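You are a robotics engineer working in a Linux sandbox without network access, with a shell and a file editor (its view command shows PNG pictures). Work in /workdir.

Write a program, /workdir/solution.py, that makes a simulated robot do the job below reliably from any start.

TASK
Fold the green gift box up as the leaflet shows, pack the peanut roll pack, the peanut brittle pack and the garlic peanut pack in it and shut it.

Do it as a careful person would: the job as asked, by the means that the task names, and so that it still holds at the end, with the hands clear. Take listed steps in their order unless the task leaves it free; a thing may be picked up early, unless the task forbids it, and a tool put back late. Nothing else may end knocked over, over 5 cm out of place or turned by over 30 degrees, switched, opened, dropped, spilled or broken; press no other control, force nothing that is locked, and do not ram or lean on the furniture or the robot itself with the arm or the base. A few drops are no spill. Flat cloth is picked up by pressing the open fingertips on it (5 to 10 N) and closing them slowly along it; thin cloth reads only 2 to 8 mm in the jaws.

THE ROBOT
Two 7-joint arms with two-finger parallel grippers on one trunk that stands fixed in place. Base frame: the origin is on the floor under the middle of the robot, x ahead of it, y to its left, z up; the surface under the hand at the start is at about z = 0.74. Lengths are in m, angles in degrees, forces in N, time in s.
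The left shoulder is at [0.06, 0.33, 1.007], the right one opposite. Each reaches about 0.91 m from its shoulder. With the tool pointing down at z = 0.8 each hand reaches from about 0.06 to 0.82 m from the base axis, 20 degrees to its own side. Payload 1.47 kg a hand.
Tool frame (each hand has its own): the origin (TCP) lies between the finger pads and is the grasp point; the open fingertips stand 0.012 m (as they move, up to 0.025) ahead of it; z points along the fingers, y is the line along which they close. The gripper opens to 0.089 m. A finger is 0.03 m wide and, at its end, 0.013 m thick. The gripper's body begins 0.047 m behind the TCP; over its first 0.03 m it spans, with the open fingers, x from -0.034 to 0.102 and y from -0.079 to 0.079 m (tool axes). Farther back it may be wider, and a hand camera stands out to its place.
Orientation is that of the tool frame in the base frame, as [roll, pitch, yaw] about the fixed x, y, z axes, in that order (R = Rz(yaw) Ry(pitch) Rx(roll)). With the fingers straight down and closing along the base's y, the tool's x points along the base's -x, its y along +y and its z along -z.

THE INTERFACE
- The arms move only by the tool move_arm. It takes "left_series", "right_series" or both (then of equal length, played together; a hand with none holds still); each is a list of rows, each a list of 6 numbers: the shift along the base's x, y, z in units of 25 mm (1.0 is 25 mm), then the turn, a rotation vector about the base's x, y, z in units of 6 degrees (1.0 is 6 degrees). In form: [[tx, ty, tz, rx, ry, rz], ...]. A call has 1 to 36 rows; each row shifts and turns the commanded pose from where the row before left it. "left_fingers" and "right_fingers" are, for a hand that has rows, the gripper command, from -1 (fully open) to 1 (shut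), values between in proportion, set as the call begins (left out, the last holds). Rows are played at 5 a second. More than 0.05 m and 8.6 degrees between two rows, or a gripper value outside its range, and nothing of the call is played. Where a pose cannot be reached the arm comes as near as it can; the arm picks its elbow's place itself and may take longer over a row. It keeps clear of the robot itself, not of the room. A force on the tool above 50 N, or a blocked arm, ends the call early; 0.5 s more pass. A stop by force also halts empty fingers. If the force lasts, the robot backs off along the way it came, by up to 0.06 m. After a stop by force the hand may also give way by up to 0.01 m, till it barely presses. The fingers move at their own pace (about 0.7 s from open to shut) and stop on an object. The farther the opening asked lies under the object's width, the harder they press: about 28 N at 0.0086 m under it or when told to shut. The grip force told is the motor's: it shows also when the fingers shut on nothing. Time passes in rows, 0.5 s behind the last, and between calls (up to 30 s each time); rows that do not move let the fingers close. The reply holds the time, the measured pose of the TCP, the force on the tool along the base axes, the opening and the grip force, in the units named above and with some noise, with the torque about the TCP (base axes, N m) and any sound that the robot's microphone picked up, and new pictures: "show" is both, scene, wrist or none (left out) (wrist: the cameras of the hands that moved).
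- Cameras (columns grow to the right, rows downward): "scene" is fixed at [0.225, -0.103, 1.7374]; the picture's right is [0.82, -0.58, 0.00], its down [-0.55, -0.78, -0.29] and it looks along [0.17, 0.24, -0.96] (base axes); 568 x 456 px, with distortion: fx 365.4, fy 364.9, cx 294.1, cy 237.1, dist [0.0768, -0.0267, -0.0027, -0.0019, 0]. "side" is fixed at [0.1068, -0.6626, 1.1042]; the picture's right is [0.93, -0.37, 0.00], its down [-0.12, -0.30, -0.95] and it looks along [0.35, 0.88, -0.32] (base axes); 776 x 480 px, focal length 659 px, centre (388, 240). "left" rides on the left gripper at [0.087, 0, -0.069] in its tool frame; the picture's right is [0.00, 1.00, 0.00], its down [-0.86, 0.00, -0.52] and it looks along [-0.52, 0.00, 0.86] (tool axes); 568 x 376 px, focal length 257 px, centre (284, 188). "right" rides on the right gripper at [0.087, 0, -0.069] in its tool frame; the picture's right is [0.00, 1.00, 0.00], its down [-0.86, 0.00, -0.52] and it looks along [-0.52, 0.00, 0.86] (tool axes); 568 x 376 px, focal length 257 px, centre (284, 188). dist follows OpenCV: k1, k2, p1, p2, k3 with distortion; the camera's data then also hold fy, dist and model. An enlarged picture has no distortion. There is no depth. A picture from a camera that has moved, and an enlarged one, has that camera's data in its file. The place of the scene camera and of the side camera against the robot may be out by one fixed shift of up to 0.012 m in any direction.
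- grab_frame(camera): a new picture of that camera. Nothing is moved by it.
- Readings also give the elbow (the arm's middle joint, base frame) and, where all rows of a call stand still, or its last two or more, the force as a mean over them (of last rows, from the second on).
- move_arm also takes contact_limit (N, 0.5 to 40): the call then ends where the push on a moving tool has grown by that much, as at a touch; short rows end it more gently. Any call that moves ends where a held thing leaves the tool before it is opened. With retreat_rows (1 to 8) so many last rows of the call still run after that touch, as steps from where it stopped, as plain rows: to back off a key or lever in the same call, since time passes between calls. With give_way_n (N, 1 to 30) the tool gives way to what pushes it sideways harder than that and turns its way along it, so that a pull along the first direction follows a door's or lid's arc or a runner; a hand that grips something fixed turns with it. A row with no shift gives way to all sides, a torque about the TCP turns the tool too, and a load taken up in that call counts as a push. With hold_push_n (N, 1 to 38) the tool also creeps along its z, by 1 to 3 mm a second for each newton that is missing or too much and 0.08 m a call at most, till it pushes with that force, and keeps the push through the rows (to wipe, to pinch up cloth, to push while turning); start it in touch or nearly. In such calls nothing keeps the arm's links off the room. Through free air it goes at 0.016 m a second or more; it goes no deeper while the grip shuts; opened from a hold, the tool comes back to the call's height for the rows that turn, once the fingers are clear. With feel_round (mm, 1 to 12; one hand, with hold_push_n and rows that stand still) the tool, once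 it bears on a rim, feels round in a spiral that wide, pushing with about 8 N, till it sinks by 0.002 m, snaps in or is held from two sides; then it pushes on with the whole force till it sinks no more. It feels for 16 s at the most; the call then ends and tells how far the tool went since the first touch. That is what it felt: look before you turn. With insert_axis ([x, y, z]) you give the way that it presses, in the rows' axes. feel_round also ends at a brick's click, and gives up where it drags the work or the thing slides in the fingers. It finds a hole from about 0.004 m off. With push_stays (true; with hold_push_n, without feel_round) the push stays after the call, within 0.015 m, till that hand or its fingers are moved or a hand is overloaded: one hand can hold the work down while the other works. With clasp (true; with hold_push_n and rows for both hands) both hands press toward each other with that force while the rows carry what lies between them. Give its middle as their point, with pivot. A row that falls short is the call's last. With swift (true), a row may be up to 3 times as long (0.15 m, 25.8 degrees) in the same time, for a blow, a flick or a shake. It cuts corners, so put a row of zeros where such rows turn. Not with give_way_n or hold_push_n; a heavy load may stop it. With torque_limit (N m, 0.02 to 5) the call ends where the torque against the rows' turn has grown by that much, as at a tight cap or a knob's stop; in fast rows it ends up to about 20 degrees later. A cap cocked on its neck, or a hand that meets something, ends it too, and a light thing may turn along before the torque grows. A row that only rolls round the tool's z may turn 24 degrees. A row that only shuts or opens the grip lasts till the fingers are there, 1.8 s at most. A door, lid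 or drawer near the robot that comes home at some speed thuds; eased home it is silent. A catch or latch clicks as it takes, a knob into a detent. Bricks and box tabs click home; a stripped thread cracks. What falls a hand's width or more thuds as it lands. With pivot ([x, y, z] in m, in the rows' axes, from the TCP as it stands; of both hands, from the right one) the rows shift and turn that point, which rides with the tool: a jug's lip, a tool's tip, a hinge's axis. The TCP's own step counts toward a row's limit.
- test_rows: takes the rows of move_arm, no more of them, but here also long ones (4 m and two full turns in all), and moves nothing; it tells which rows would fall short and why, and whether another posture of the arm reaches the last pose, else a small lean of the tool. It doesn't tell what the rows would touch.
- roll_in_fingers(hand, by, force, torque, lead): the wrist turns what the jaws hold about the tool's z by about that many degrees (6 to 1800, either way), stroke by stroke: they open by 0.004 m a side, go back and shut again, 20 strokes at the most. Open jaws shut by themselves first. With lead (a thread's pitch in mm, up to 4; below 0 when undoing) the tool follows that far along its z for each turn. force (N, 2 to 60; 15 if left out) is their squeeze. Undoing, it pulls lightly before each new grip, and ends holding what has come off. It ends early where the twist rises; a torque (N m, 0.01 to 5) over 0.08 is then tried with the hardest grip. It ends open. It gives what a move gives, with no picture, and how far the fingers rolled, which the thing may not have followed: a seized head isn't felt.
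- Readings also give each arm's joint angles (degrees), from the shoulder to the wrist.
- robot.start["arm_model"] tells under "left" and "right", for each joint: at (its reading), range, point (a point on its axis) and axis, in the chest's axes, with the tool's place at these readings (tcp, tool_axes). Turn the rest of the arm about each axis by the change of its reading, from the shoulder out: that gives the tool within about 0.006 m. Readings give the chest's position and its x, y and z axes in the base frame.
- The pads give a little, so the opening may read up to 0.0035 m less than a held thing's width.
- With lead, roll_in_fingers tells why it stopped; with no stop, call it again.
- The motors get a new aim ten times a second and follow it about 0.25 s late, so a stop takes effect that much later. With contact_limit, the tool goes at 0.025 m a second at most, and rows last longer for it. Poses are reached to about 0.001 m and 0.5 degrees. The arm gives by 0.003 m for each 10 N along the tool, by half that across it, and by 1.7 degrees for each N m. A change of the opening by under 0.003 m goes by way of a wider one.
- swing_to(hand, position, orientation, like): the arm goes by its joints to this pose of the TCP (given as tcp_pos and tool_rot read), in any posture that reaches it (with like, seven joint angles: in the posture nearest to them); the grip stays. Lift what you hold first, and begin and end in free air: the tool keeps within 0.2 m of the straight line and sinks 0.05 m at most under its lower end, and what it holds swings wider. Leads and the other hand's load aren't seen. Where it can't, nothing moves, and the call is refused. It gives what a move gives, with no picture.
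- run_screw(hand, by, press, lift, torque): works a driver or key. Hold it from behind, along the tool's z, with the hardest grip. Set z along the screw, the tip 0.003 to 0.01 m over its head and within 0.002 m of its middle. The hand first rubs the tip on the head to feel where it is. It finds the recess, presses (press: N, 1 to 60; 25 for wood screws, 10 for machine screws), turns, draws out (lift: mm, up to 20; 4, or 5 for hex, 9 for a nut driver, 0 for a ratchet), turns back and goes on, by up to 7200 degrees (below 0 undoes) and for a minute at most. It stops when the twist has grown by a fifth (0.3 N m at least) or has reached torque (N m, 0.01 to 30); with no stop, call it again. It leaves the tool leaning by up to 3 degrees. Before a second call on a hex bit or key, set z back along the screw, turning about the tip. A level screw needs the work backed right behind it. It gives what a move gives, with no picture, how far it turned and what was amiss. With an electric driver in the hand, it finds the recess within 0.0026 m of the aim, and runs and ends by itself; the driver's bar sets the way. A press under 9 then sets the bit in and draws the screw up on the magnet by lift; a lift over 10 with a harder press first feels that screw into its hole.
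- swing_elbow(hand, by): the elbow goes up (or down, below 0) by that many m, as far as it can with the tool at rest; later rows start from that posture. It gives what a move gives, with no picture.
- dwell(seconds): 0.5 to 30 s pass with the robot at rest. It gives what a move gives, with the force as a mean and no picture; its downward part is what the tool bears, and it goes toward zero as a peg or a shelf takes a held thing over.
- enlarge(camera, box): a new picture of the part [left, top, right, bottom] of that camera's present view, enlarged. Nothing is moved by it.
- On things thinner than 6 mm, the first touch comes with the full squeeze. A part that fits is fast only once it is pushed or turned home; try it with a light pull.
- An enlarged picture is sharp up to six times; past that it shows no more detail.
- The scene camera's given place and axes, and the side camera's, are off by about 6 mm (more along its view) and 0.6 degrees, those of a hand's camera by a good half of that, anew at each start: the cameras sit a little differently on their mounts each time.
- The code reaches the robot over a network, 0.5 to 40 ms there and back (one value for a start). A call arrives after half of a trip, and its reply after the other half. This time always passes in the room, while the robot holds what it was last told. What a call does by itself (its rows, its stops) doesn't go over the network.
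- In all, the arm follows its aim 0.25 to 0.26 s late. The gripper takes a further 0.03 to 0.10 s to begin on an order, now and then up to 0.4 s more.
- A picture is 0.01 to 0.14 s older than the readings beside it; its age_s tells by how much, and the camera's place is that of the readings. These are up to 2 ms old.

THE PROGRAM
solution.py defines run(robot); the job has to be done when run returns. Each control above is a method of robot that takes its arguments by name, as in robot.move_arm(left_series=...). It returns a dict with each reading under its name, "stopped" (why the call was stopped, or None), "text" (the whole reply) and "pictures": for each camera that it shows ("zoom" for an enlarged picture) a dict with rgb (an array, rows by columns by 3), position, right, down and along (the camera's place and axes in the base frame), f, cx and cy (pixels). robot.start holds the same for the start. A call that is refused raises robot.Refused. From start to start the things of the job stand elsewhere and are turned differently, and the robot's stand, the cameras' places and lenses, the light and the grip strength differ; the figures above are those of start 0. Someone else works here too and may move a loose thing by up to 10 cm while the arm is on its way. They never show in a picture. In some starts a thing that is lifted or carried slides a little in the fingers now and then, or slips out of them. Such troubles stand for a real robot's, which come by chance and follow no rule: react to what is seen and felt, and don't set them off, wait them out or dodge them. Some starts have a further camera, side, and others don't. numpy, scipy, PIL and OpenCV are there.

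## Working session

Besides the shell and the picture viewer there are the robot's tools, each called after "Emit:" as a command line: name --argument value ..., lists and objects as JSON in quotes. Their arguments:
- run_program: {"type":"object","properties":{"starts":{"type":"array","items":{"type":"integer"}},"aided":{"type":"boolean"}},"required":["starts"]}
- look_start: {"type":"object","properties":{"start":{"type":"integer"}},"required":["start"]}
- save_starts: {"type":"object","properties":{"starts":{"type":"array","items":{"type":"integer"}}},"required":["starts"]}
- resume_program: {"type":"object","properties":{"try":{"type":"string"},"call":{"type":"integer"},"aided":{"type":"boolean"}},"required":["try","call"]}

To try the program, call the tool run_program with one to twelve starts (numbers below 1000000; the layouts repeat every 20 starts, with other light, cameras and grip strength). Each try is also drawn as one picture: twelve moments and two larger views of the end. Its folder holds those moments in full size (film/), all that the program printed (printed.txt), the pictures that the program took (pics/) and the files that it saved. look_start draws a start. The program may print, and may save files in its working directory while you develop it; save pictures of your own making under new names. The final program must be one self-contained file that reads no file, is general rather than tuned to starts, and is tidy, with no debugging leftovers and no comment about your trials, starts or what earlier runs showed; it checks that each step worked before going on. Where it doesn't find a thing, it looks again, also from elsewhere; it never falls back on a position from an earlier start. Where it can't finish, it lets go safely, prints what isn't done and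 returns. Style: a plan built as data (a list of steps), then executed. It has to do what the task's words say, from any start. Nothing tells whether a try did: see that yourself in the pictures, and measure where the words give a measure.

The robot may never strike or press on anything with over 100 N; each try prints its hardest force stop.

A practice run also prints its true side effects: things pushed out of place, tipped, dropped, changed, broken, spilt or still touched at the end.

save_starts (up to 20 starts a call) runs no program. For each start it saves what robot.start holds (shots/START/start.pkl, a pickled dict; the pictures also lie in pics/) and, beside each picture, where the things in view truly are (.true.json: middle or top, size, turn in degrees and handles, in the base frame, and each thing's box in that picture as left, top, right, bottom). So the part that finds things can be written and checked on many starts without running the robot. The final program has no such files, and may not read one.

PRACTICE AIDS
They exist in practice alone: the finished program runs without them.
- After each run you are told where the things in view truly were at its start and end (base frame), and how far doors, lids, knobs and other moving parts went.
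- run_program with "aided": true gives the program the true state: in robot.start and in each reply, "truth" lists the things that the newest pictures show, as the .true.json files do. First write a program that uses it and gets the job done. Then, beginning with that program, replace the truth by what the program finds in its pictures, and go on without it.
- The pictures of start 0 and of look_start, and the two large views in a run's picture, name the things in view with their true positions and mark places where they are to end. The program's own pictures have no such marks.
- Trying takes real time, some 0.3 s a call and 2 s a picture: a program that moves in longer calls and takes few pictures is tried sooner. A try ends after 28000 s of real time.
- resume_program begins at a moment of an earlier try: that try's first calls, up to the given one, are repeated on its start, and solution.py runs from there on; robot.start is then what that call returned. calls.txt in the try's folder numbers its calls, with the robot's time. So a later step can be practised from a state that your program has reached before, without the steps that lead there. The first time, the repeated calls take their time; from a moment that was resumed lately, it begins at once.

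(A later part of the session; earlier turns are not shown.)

```bash
cd /workdir; cat dev/n/folds.py
```

```text
# ---------------------------------------------------------------- holding

LEADING_EDGE = (0.015, 0, 0.0244)
INNER_CORNER = (0.015, 0.013, 0.02)


def aside(rig, hand):
    """Where a hand waits while the other one works over the box."""
    away = about_z(-rig.frame[2])
    return Pose(away @ vec(-0.03, -0.29 * SIGN[hand], HIGH), 180 - 30 * SIGN[hand] - rig.frame[2])


def press_down(rig, hand, pose, opening, beside=None):
    """Sets the open fingertips on the card and presses it to the table."""
    rig.hover({hand: pose, **(beside or {})}, {hand: opening, **{other: 0 for other in beside or {}}})
    rig.move({hand: shifted(pose, 0, 0, -0.0045)}, step=0.004, rest=2)
    if not 4 < rig.force(hand)[2] < 30:
        raise Halt('the holding hand does not bear on the card')


def on_floor(hand, x=0.042, lean=20):
    return sided(hand, (x, 0.002, 0), 180, (lean, 0), (-0.015, 0, reach_of_tips(0.05)))


def hold_flap(rig, beside):
    press_down(rig, 'right', Pose((0.203, 0, 0), 0, (15, 0), (0.015, 0, reach_of_tips(0.07))), 0.07, beside)


def let_up(rig, hand):
    rig.move({hand: shifted(rig.present(hand), 0, 0, 0.012)}, step=0.004, trim=True)
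    rig.withdraw(hand)


class Edge(namedtuple('Edge', 'hand crease out length room camera', defaults=(0.012, 180))):
    """An edge of the flat card: `length` from its crease in the direction `out`; a finger lands `room` outside it."""

    def pose(self, r, z, lean=-2):
        out = vec(cos(self.out), sin(self.out))
        return Pose((*(self.crease + r * out), z), self.out + self.camera, lean * out,
                    (-0.015 * cos(self.camera), 0, TIP[2]))

    def inside(self, depth, z=-0.001):
        return self.pose(self.length - depth, z)


FRONT_EDGE = Edge('right', (0.028, -0.0535), -90, 0.0565)
FRONT_FOOT = Edge('right', (0.028, -0.0535), -90, 0.0008, 0.028)
TUCK_EDGE = Edge('left', (0.028, 0.215), 90, 0.0515)
SIDE_FOOT = Edge('left', (-0.0933, 0), 180, 0.0008, 0.095, 0)
FLAP_EDGE = {hand: Edge(hand, (s * 0.155, 0), 90 - s * 90, 0.056) for hand, s in SIGN.items()}
CLASPS = [(TUCK_EDGE, FRONT_EDGE), tuple(FLAP_EDGE.values())] + [
    tuple(Edge(hand, (s * 0.091, y), 90 - s * 90, 0.0495) for hand, s in SIGN.items()) for y in (0.076, -0.076)]


def clasp(rig, edges, force):
    """Sets a fingertip on the table at each of two opposite edges and squeezes the card between them.

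    Returns how deep the fingers are sent and the height at which each of them bears on the table.
    """
    rig.hover({e.hand: e.inside(-e.room, 0) for e in edges}, {e.hand: 0 for e in edges}, over=0.008)
    floor = {e.hand: -0.001 for e in edges}
    for _ in range(6):
        rig.move({e.hand: e.inside(-e.room, floor[e.hand]) for e in edges}, step=0.003, rest=3)
        loose = [hand for hand in floor if rig.force(hand)[2] < 1.0]
        if not loose:
            break
        floor.update({hand: floor[hand] - 0.001 for hand in loose})
    if loose or max(rig.force(hand)[2] for hand in floor) > 14:
        raise Halt('a finger does not stand on the bare table')
    if any(e.room > 0.02 for e in edges):
        rig.move({e.hand: [e.pose(e.length + 0.003 + k * (e.room - 0.003), floor[e.hand] + 0.002, lean)
                           if e.room > 0.02 else e.inside(0, floor[e.hand]) for k, lean in ((0.9, 6), (0.4, 6), (0, 0))]
                  for e in edges}, step=0.005)
    depth = 0.0003 * force
    for _ in range(4):
        rig.move({e.hand: e.inside(depth, floor[e.hand]) for e in edges}, step=0.003, rest=3)
        felt = np.mean([rig.force(e.hand)[:2] @ vec(cos(e.out), sin(e.out)) for e in edges])
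        if felt > force - 1.2:
            return depth, floor
        depth += min(0.003, (force - felt) * 0.00045)
    raise Halt('the card is not between the fingers')


def carry_flat(rig, edges, goal):
    depth, floor = clasp(rig, edges, 9)
    rig.move({e.hand: sliding(rig.frame, goal, e.inside(depth, floor[e.hand])) for e in edges}, step=0.01, spin=3)
    rig.frame = goal
    rig.move({e.hand: [e.inside(-0.002, floor[e.hand]), e.inside(-0.008, 0.003)] for e in edges}, step=0.004)


def front_pinch(box):
    angle = box['front']
    return Pose((0.03, -0.0535 - 0.026 * cos(angle), 0.001 + 0.026 * sin(angle)), 180 + np.radians(90 - angle) * 10,
                (20, angle - 90))


def carry_by_wall(rig, box, goal):
    pose = front_pinch(box)
    above = backed(pose, 0.05)
    rig.hover({'right': above, 'left': aside(rig, 'left')}, {'right': 0.04}, over=0)
    rig.move({'right': pose}, step=0.01)
    rig.grip(right=0)
    rig.move({'right': sliding(rig.frame, goal, pose)}, step=0.01, spin=3)
    rig.frame = goal
    rig.grip(right=0.03)
    rig.move({'right': above}, step=0.012)


def sliding(frame, goal, pose):
    """The poses, all given in `frame`, that a hand goes through as the box slides with it to `goal`."""
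    shift = about_z(-frame[2]) @ vec(goal[0] - frame[0], goal[1] - frame[1], 0)
    path = []
    for k in np.linspace(0, 1, 7)[1:]:
        angle = k * (goal[2] - frame[2])
        axes = about_z(angle)
        path.append(Pose(k * shift + axes @ np.asarray(pose.point, float), pose.az + angle,
                         axes[:2, :2] @ np.asarray(pose.lean, float), pose.tip))
    return path


# ---------------------------------------------------------------- folding

def lift_edge(rig, edge, stop):
    """Bends a flat panel up: friction takes its edge along while the card is squeezed against the other hand."""
    depth, floor = clasp(rig, (edge, stop), 14)

    def arc(angles, radius):
        return [edge.pose(radius * cos(a), radius * sin(a) + floor[edge.hand]) for a in angles]

    SAY(rig, 'clasp', edge.hand, depth, floor)
    rig.move({edge.hand: arc((5, 10, 20, 30), edge.length - depth)}, step=0.006)
    SAY(rig, 'arc30', edge.hand)
    rig.move({edge.hand: arc((40, 50, 60), edge.length - min(depth, 0.0045)),
              stop.hand: stop.inside(depth / 2, floor[stop.hand])}, step=0.004)
    SAY(rig, 'arc60', edge.hand)
    rig.move({edge.hand: arc([58], edge.length + 0.004) + arc([48], edge.length + 0.018),
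              stop.hand: stop.inside(0, floor[stop.hand])}, step=0.005)


def push_over(rig, edge, top):
    """Pushes a panel that already stands off the table on to the angle `top`, so that it stays up."""
    length, low = edge.length, edge.length - 0.014
    rig.move({edge.hand: [edge.pose(length + 0.018, 0.045, 0), edge.pose(length + 0.018, 0.011, 6)]}, step=0.015)
    path = [edge.pose(length * cos(a), min(length * sin(a) - 0.013, low), 6) for a in (30, 45, 60, 75)]
    path += [edge.pose(low * cos(a) + 0.001 * sin(a), low * sin(a) - 0.001 * cos(a), 0)
             for a in (90, 105, 120, 135, 147, 158) if a <= top]
    rig.move({edge.hand: path}, step=0.006)
    rig.move({edge.hand: path[-2:3:-1] + [edge.pose(0.036, 0.042, 0)]}, step=0.01)


def fold_up(rig, edge, stop, angle, top):
    if angle < 15:
        lift_edge(rig, edge, stop)
    else:
        rig.hover({edge.hand: edge.pose(edge.length + 0.018, 0.045, 0), stop.hand: stop.inside(-stop.room, 0)},
                  dict.fromkeys(HANDS, 0), over=0.002)
        rig.move({stop.hand: stop.inside(0)}, step=0.004)
    if top:
        push_over(rig, edge, top)
    rig.move({edge.hand: shifted(rig.present(edge.hand), 0.01 * cos(edge.out), 0.01 * sin(edge.out), 0.01),
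              stop.hand: stop.inside(-stop.room, 0.003)}, step=0.008)


def raise_front(job):
    fold_up(job.rig, FRONT_EDGE, TUCK_EDGE, job.box['front'], 158)
    job.box['front'] = 76


def raise_tuck(job):
    """Stands the tuck flap up as a handle for the lid and the back wall."""
    fold_up(job.rig, TUCK_EDGE, FRONT_FOOT, job.box['tuck'], 120)
    job.box['tuck'] = 58


def swing_back(job):
    rig, start = job.rig, job.box['back']

    def handle(angle):
        return Pose((-0.045, 0.0535 + 0.162 * cos(angle), 0.001 + 0.162 * sin(angle)), 0,
                    (0, -max(0, angle - 117)), (0, 0, 0.0364))

    rig.hover({'left': handle(start), 'right': aside(rig, 'right')}, {'left': FULL_OPENING}, over=0.04)
    rig.move({'left': handle(start)}, step=0.015)
    rig.grip(left=0)
    hold_flap(rig, None)
    rig.move({'left': [handle(a) for a in (10, 20, 30, 45, 60, 75, 90, 105, 120, 130, 142) if a > start]}, step=0.012)
    rig.move({'left': [handle(a) for a in (130, 120, 105, 90, 78)]}, step=0.015)
    rig.grip(left=0.07)
    rig.withdraw('left', height=0.25)
    let_up(rig, 'right')
    job.box.update(back=64, tuck=7)


def press_back(job):
    """Takes the back wall far past upright from behind, so that it stays up."""
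    rig, start = job.rig, job.box['back'] - 8

    def behind(radius, angle):
        return touching((-0.04, 0.0535 + radius * cos(angle), 0.001 + radius * sin(angle)),
                        (0, sin(angle), -cos(angle)), 90, (-12, 0))

    first = shifted(behind(0.19, start), 0, 0.025, 0)
    hold_flap(rig, {'left': at_height(first, 0.25)})
    high = [behind(0.19, a) for a in (45, 65, 80, 95, 110, 122) if a > start] + [behind(0.14, 125), behind(0.09, 128)]
    rig.move({'left': [first] + high + [behind(0.047, 130)]}, step=0.015)
    rig.move({'left': [behind(0.047, a) for a in (140, 150, 158)]}, step=0.005)
    rig.move({'left': [behind(0.047, 145), behind(0.047, 130)] + high[:-7:-1] + [behind(0.19, 66),
                      at_height(behind(0.19, 64), 0.25)]}, step=0.02)
    let_up(rig, 'right')
    job.box['back'] = 76


def ear_pose(hand, end, wall, angle):
    """The finger against the ear of the back (end = 1) or front (end = -1) wall."""
    s = SIGN[hand]
    along, inward = vec(0, end * cos(wall), sin(wall)), vec(0, -end * sin(wall), cos(wall))
    point = vec(s * 0.091, end * 0.0535, 0) + 0.008 * along + 0.037 * (cos(angle) * vec(s, 0, 0) + sin(angle) * inward)
    az, lean = -90 - 25 * s, (s * 45, np.interp(angle, [30, 100, 130], [15, 0, -10])) if end > 0 else (s * 30, -4)
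    point[2] = 0.002 + 0.002 * sin(angle) - np.min(TIP_CORNERS @ attitude(az, lean)[2])
    return touching(point, sin(angle) * vec(s, 0, 0) - cos(angle) * inward, az, lean)


def fold_ears(job, hand):
    rig, s = job.rig, SIGN[hand]
    press_down(rig, OTHER[hand], on_floor(OTHER[hand]), 0.05, {hand: sided(hand, (0.2, 0.03, 0.13), -115, (30, 0))})
    for end, wall in ((1, 'back'), (-1, 'front')):
        name = f'{hand} {wall} ear'
        if job.box[name] >= EAR_IN:
            continue
        pose = partial(ear_pose, hand, end, job.box[wall] + 4)
        outside = shifted(pose(0), s * 0.006, end * 0.022, 0.002)
        rig.move({hand: [backed(outside, 0.085), backed(outside, 0.03)]}, trim=True)
        rig.move({hand: [outside] + [pose(a) for a in (0, 15, 30, 45, 60, 80, 100, 115, 130, 140, 150)]}, step=0.01)
        rig.move({hand: [pose(a) for a in (135, 120, 100, 80, 60)] + [backed(pose(60), 0.09)]}, step=0.015)
        job.box[name] = 73
    let_up(rig, OTHER[hand])


def lift_flap(job, hand):
    """Bends the inner wall of a side up, so that a finger fits under it."""
    stop = SIDE_FOOT if hand == 'right' and job.box['left outer'] > 20 else FLAP_EDGE[OTHER[hand]]
    fold_up(job.rig, FLAP_EDGE[hand], stop, 0, None)
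    job.box[hand + ' inner'] = 23


def side_pose(hand, angle, radius, lean, az=-115):
    return sided(hand, (0.0933 + radius * cos(angle), -0.015, 0.001 + radius * sin(angle)), az, (lean, -8), INNER_CORNER)


def standing_up(hand, az=-115):
    """Under the outer wall and up with it; the hand leans far enough for the inner wall to pass its body."""
    return [side_pose(hand, angle, radius, 42, az) for angle, radius in
            ((15, 0.095), (30, 0.05), (45, 0.046), (60, 0.046), (75, 0.047), (89, 0.048))]


def raise_side(job, hand):
    """Lifts the side by its inner wall till a finger fits under the outer wall, then stands that up."""
    rig, holder = job.rig, OTHER[hand]
    flat = job.box[hand + ' outer'] < 22
    upward = standing_up(hand)
    outside = side_pose(hand, 6.3, 0.13, 25) if flat else upward[0]
    floor = on_floor(holder, 0.03, 12) if job.box[holder + ' outer'] > 20 else on_floor(holder)
    press_down(rig, holder, floor, 0.05, {hand: shifted(outside, 0, 0, 0.02)})
    if flat:
        near = np.interp(job.box[hand + ' inner'], [23, 45], [0.105, 0.086])
        rig.move({hand: [outside, side_pose(hand, 8, near, 25), side_pose(hand, 15, near - 0.013, 25)]
                  + [side_pose(hand, a, 0.08, lean) for a, lean in ((27, 25), (40, 25), (55, 28), (72, 35))]}, step=0.006)
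        job.peek('raised')
        rig.move({hand: [side_pose(hand, 57, 0.075, 42), side_pose(hand, 46, 0.064, 42)] + upward[2:]}, step=0.006)
    else:
        rig.move({hand: upward}, step=0.008)
    job.peek('stood')
    rig.move({hand: upward[-2::-1]}, step=0.01)
    let_up(rig, holder)
    job.box.update({hand + ' outer': 46, hand + ' inner': max(32, job.box[hand + ' inner'])})


def on_ears(opening, x, z):
    return Pose((x, 0, z), 180, (0, 0), between_tips(opening))


def roll_side(job, hand):
    """Stands the outer wall up, rolls the inner wall over the ears and presses its tabs home with the palm."""
    rig, s = job.rig, SIGN[hand]
    ready = standing_up(hand, -90)[0]
    if hand == 'right':
        rig.hover({'left': on_ears(FULL_OPENING, -0.098, 0.058), hand: ready}, {'left': FULL_OPENING, hand: 0})
        rig.move({'left': on_ears(FULL_OPENING, -0.098, 0.0545)}, step=0.003, rest=2)
        if rig.force('left')[2] < 3:
            raise Halt('the fingers do not bear on the ears')
    else:
        wall = Pose((0.091, -0.012, 0.03), -90, (0, -12))
        rig.hover({'right': wall, hand: ready}, {'right': 0.035, hand: 0}, over=0.04)
        rig.move({'right': wall}, step=0.012)
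        rig.grip(right=0.002)
    rig.move({hand: standing_up(hand, -90)}, step=0.008)
    job.peek('stood')
    if hand == 'right':
        # The fingers on the far ears drag them inward, and with them the front and back wall upright.
        rig.move({'left': on_ears(FULL_OPENING, -0.092, 0.0545)}, step=0.003)
        for opening, z in ((0.081, 0.0535), (0.073, 0.052), (0.064, 0.0505), (0.055, 0.0495)):
            rig.move({'left': on_ears(opening, -0.092, z)}, grip={'left': opening})
    job.peek('upright')
    rig.move({hand: [side_pose(hand, 85, 0.055, 40, -90), side_pose(hand, 87, 0.078, 25, -90), side_pose(hand, 102, 0.084, 10, -90)]}, step=0.006)
    job.peek('atop')
    inner_tip = (0, 0.0265, reach_of_tips(0.045))
    rig.move({hand: [sided(hand, (x, y, z), -90, lean, inner_tip) for x, y, z, lean in (
        (0.068, 0, 0.08, (5, -8)), (0.06, 0.01, 0.074, (5, -20)), (0.055, 0.025, 0.068, (3, -32)),
        (0.052, 0.028, 0.052, (0, -40)), (0.05, 0.028, 0.038, (0, -40)), (0.049, 0.028, 0.03, (0, -40)))]},
        step=0.005, spin=4, grip={hand: 0.045})
    job.peek('over')
    for opening in (0.03, 0.02, 0.0075):
        rig.move({hand: sided(hand, (0.095, 0.028, 0.028), -90, (0, -40), (0, -opening / 2, reach_of_tips(opening)))},
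                 step=0.003, grip={hand: opening}, rest=1)
    job.peek('pinched')
    heard, height = rig.clicks, 0.011

    def astride(z):
        return sided(hand, (0.0912, 0.028, z), -90, (0, -40))

    rig.move({hand: astride(height)}, step=0.002)
    rig.grip(**{hand: 0.0044})
    while rig.clicks < heard + 2 and height > -0.012:
        spare = 44 - np.linalg.norm(rig.force(hand))
        job.peek('press')
        if spare < 2:
            break
        height -= min(0.008, spare * 0.0003)
        rig.move({hand: astride(height)}, step=0.002, rest=2)
    job.locked[hand] = rig.clicks > heard
    job.peek('pressed')
    rig.move({hand: astride(0.024)}, step=0.004, trim=True)
    rig.grip(**{hand: 0.025})
    rig.move({hand: sided(hand, (0.091, -0.01, 0.085), -90, (0, -35))}, step=0.012)
    if hand == 'right':
        let_up(rig, 'left')
    else:
        rig.grip(right=0.03)
        rig.withdraw('right')
    if job.locked[hand]:
        job.box.update({'front': 85, 'back': 85, hand + ' outer': 90, hand + ' top': 90, hand + ' inner': 90,
                        hand + ' front ear': 90, hand + ' back ear': 90})


# ---------------------------------------------------------------- packing

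PACK_SIZE = (0.084, 0.04, 0.02)
PACK_LEAN = 8
GRIP_ABOVE_FOOT = 0.007
SEATS = {'roll': -0.044, 'brittle': 0.044, 'garlic': 0.0}


def pack_grip(centre, az):
    return Pose((centre[0], centre[1], centre[2] - PACK_SIZE[2] / 2 + GRIP_ABOVE_FOOT), az,
                (PACK_LEAN * cos(az), PACK_LEAN * sin(az)), between_tips(0.04))


def stow_pack(job, name):
    rig, box_frame = job.rig, job.rig.frame
    rig.move({'left': aside(rig, 'left')})
    rig.frame = WORLD
    centre, yaw = job.find_pack(name)
    pose = min((pack_grip(centre, yaw + k) for k in (0, 180)), key=lambda p: strain('right', p, np.array([WORLD]))[0])
    rig.hover({'right': pose}, {'right': 0.06}, over=0.03)
    rig.move({'right': pose}, step=0.008)
    rig.grip(right=0.03)
    if not 0.034 < rig.opening('right') < 0.046:
        raise Halt(f'the {name} pack is not between the fingers')
    rig.move({'right': [shifted(pose, 0, 0, 0.03), at_height(pose, 0.13)]}, step=0.015, rest=4)
    job.peek('lifted')
    rig.frame = box_frame
    # Beside a side wall the hand leans away from it, so that its knuckles pass over the wall.
    x = SEATS[name]
    seat = pack_grip((x, 0.003, 0.0015 + PACK_SIZE[2] / 2 + 0.07 * abs(x)), -90)._replace(lean=(-200 * x, -PACK_LEAN))
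    rig.move({'right': [shifted(seat, 0.1 - x, -0.05, 0.13), shifted(seat, 0, -0.012, 0.1), shifted(seat, 0, 0, 0.068)]},
             step=0.025, spin=6, trim=True)
    job.peek('above')
    if not rig.move({'right': shifted(seat, 0, 0, 0.008)}, step=0.005, contact_limit=4):
        rig.move({'right': shifted(seat, 0, 0, -0.001)}, step=0.002, contact_limit=3)
    job.peek('seated')
    rig.grip(right=0.046)
    rig.move({'right': backed(rig.present('right'), 0.075)}, step=0.01)
    job.stowed.add(name)


def part_packs(job):
    """Opens the fingers between the two outer packs, to make room for the third."""
    rig = job.rig
    between = Pose((0, 0.003, 0.008), -90, (0, -PACK_LEAN))
    rig.hover({'right': backed(between, 0.06), 'left': aside(rig, 'left')}, {'right': 0}, over=0)
    if rig.move({'right': between}, step=0.005, contact_limit=4):
        raise Halt('the fingers do not pass between the packs')
    for opening in (0.02, 0.035, 0.049):
        rig.grip(right=opening)
    rig.move({'right': backed(between, 0.075)}, step=0.012, grip={'right': 0.04})
    job.stowed.add('room')


# ---------------------------------------------------------------- shutting

LID_LENGTH, TUCK_LENGTH = 0.1046, 0.0515


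def lid_crease(box):
    return vec(0, 0.0535 + 0.057 * cos(box['back']), 0.001 + 0.057 * sin(box['back']))


def fold_wing(job, hand):
    """One hand holds the lid upright from above while the other takes a wing far past square."""
    rig, s, holder = job.rig, SIGN[hand], OTHER[hand]
    crease = lid_crease(job.box)

    def wing(angle):
        point = crease + vec(s * (0.085 + 0.037 * cos(angle)), -0.037 * sin(angle), 0.06)
        return touching(point, (s * sin(angle), cos(angle), 0), -90,
                        (s * 45, np.interp(angle, [20, 100, 150], [15, -10, -30])))

    grip = sided(holder, crease + vec(0.03, 0, 0.088), 180, (20, 0))
    ready = shifted(wing(0), s * 0.06, 0.03, 0.01)
    rig.hover({holder: shifted(grip, 0, 0.012, 0.065), hand: ready}, {holder: 0.08, hand: 0}, height=0.25, over=0.005)
    rig.move({holder: shifted(grip, 0, 0.006, 0.005)}, step=0.012)
    rig.move({holder: grip}, step=0.004, grip={holder: 0.03})
    rig.grip(**{holder: 0})
    rig.move({hand: [shifted(wing(0), s * 0.005, 0.02, 0)] + [wing(a) for a in (0, 20, 40, 60, 80, 100, 115, 130, 140, 150)]},
             step=0.008)
    job.peek('wing')
    rig.move({hand: [wing(a) for a in (135, 120, 100, 80, 60)] + [shifted(wing(60), s * 0.06, -0.01, 0.03)]}, step=0.015)
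    rig.grip(**{holder: 0.05})
    rig.withdraw(holder, height=0.25)
    job.box[hand + ' wing'] = 74


def on_tuck(box, lean, tilt=0, r=0.022):
    """The jaws on the tuck flap, while the lid is tilted back by `tilt`."""
    crease = lid_crease(box) + LID_LENGTH * vec(0.1, sin(tilt), cos(tilt))
    return Pose(crease + r * vec(0, -sin(lean), cos(lean)), 180, (0, -lean))


def fold_tuck(job):
    """Takes the flap in the jaws and turns it past square."""
    rig, box = job.rig, job.box
    tilt = 90 - box['back'] - box['lid']
    start = max(0, box['tuck'] - tilt)
    rig.hover({'right': on_tuck(box, start, tilt, 0.075), 'left': aside(rig, 'left')}, {'right': 0.06}, height=0.26, over=0.005)
    rig.move({'right': on_tuck(box, start, tilt)}, step=0.012)
    rig.grip(right=0)
    rig.move({'right': [on_tuck(box, lean, np.interp(lean, [50, 95], [tilt, 20])) for lean in (20, 35, 50, 65, 80, 95)
                        if lean > start]}, spin=5)
    job.peek('tuck turned')
    rig.move({'right': [on_tuck(box, lean, np.interp(lean, [65, 95], [tilt, 20])) for lean in (80, 65, 55)]}, spin=5)
    rig.grip(right=0.04)
    rig.move({'right': on_tuck(box, 50, tilt, 0.09)}, step=0.015)
    box['tuck'] = 58


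def shut_lid(job):
    """The left hand brings the lid down; the right one first keeps the box from sliding, then leads the flap in."""
    rig, box = job.rig, job.box
    crease = lid_crease(box)

    def on_lid(angle, radius=0.08):
        return touching(crease + vec(-0.025, -radius * cos(angle), radius * sin(angle)), (0, sin(angle), cos(angle)),
                        -90, (-28, 0))

    def on_flap(angle, fold):
        point = crease + vec(0.025, -LID_LENGTH * cos(angle), LID_LENGTH * sin(angle))
        return touching(point + 0.038 * vec(0, -cos(angle - fold), sin(angle - fold)),
                        (0, sin(angle - fold), cos(angle - fold)), -90, (28, -12))

    def guide(y, z):
        return Pose((0.025, y, z), -90, (28, -12), (-0.015, 0, TIP[2]))

    start = 180 - box['back'] - box['lid']
    stop = Pose((0.005, -0.0555 - 0.05 * cos(box['front']), 0.049), -90, (0, -35), (-0.015, 0, reach_of_tips(0.08)))
    rig.hover({'left': shifted(on_lid(start + 4), 0, 0.012, 0), 'right': shifted(stop, 0, -0.02, 0)},
              {'left': 0, 'right': 0.08}, height=0.24)
    rig.move({'right': stop}, step=0.01)
    for angles in ((100, 90, 80, 70), (62, 55), (48, 40)):
        rig.move({'left': [on_lid(a) for a in angles if a < start + 5] or [on_lid(start)]}, step=0.006)
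        job.peek('lid')
    first = on_flap(36, box['tuck'] - 15)
    rig.move({'right': [shifted(stop, 0.02, -0.045, 0.02), shifted(first, 0, -0.045, 0.01), first], 'left': on_lid(36)},
             step=0.015, grip={'right': 0})
    rig.move({'right': [on_flap(36, fold) for fold in (60, 75, 88, 101) if fold > box['tuck'] - 10]}, step=0.005)
    job.peek('guide')
    rig.move({'left': on_lid(31), 'right': guide(-0.044, 0.072)}, step=0.004)
    job.peek('guide')
    rig.move({'left': [on_lid(a) for a in (25, 19)]}, step=0.004)
    job.peek('tuck in')
    rig.move({'right': [guide(-0.07, 0.075), guide(-0.09, 0.13)]}, step=0.012)
    for angles in ((12, 6), (0,), (-3,), (-6,)):
        rig.move({'left': [on_lid(a) for a in angles]}, step=0.004, rest=2)
        job.peek('home')
    rig.move({'left': shifted(on_lid(0), 0, 0, 0.03)}, step=0.004)
    job.peek('let go')
    box.update({'lid': 90, 'tuck': 88, 'left wing': 88, 'right wing': 88})
```

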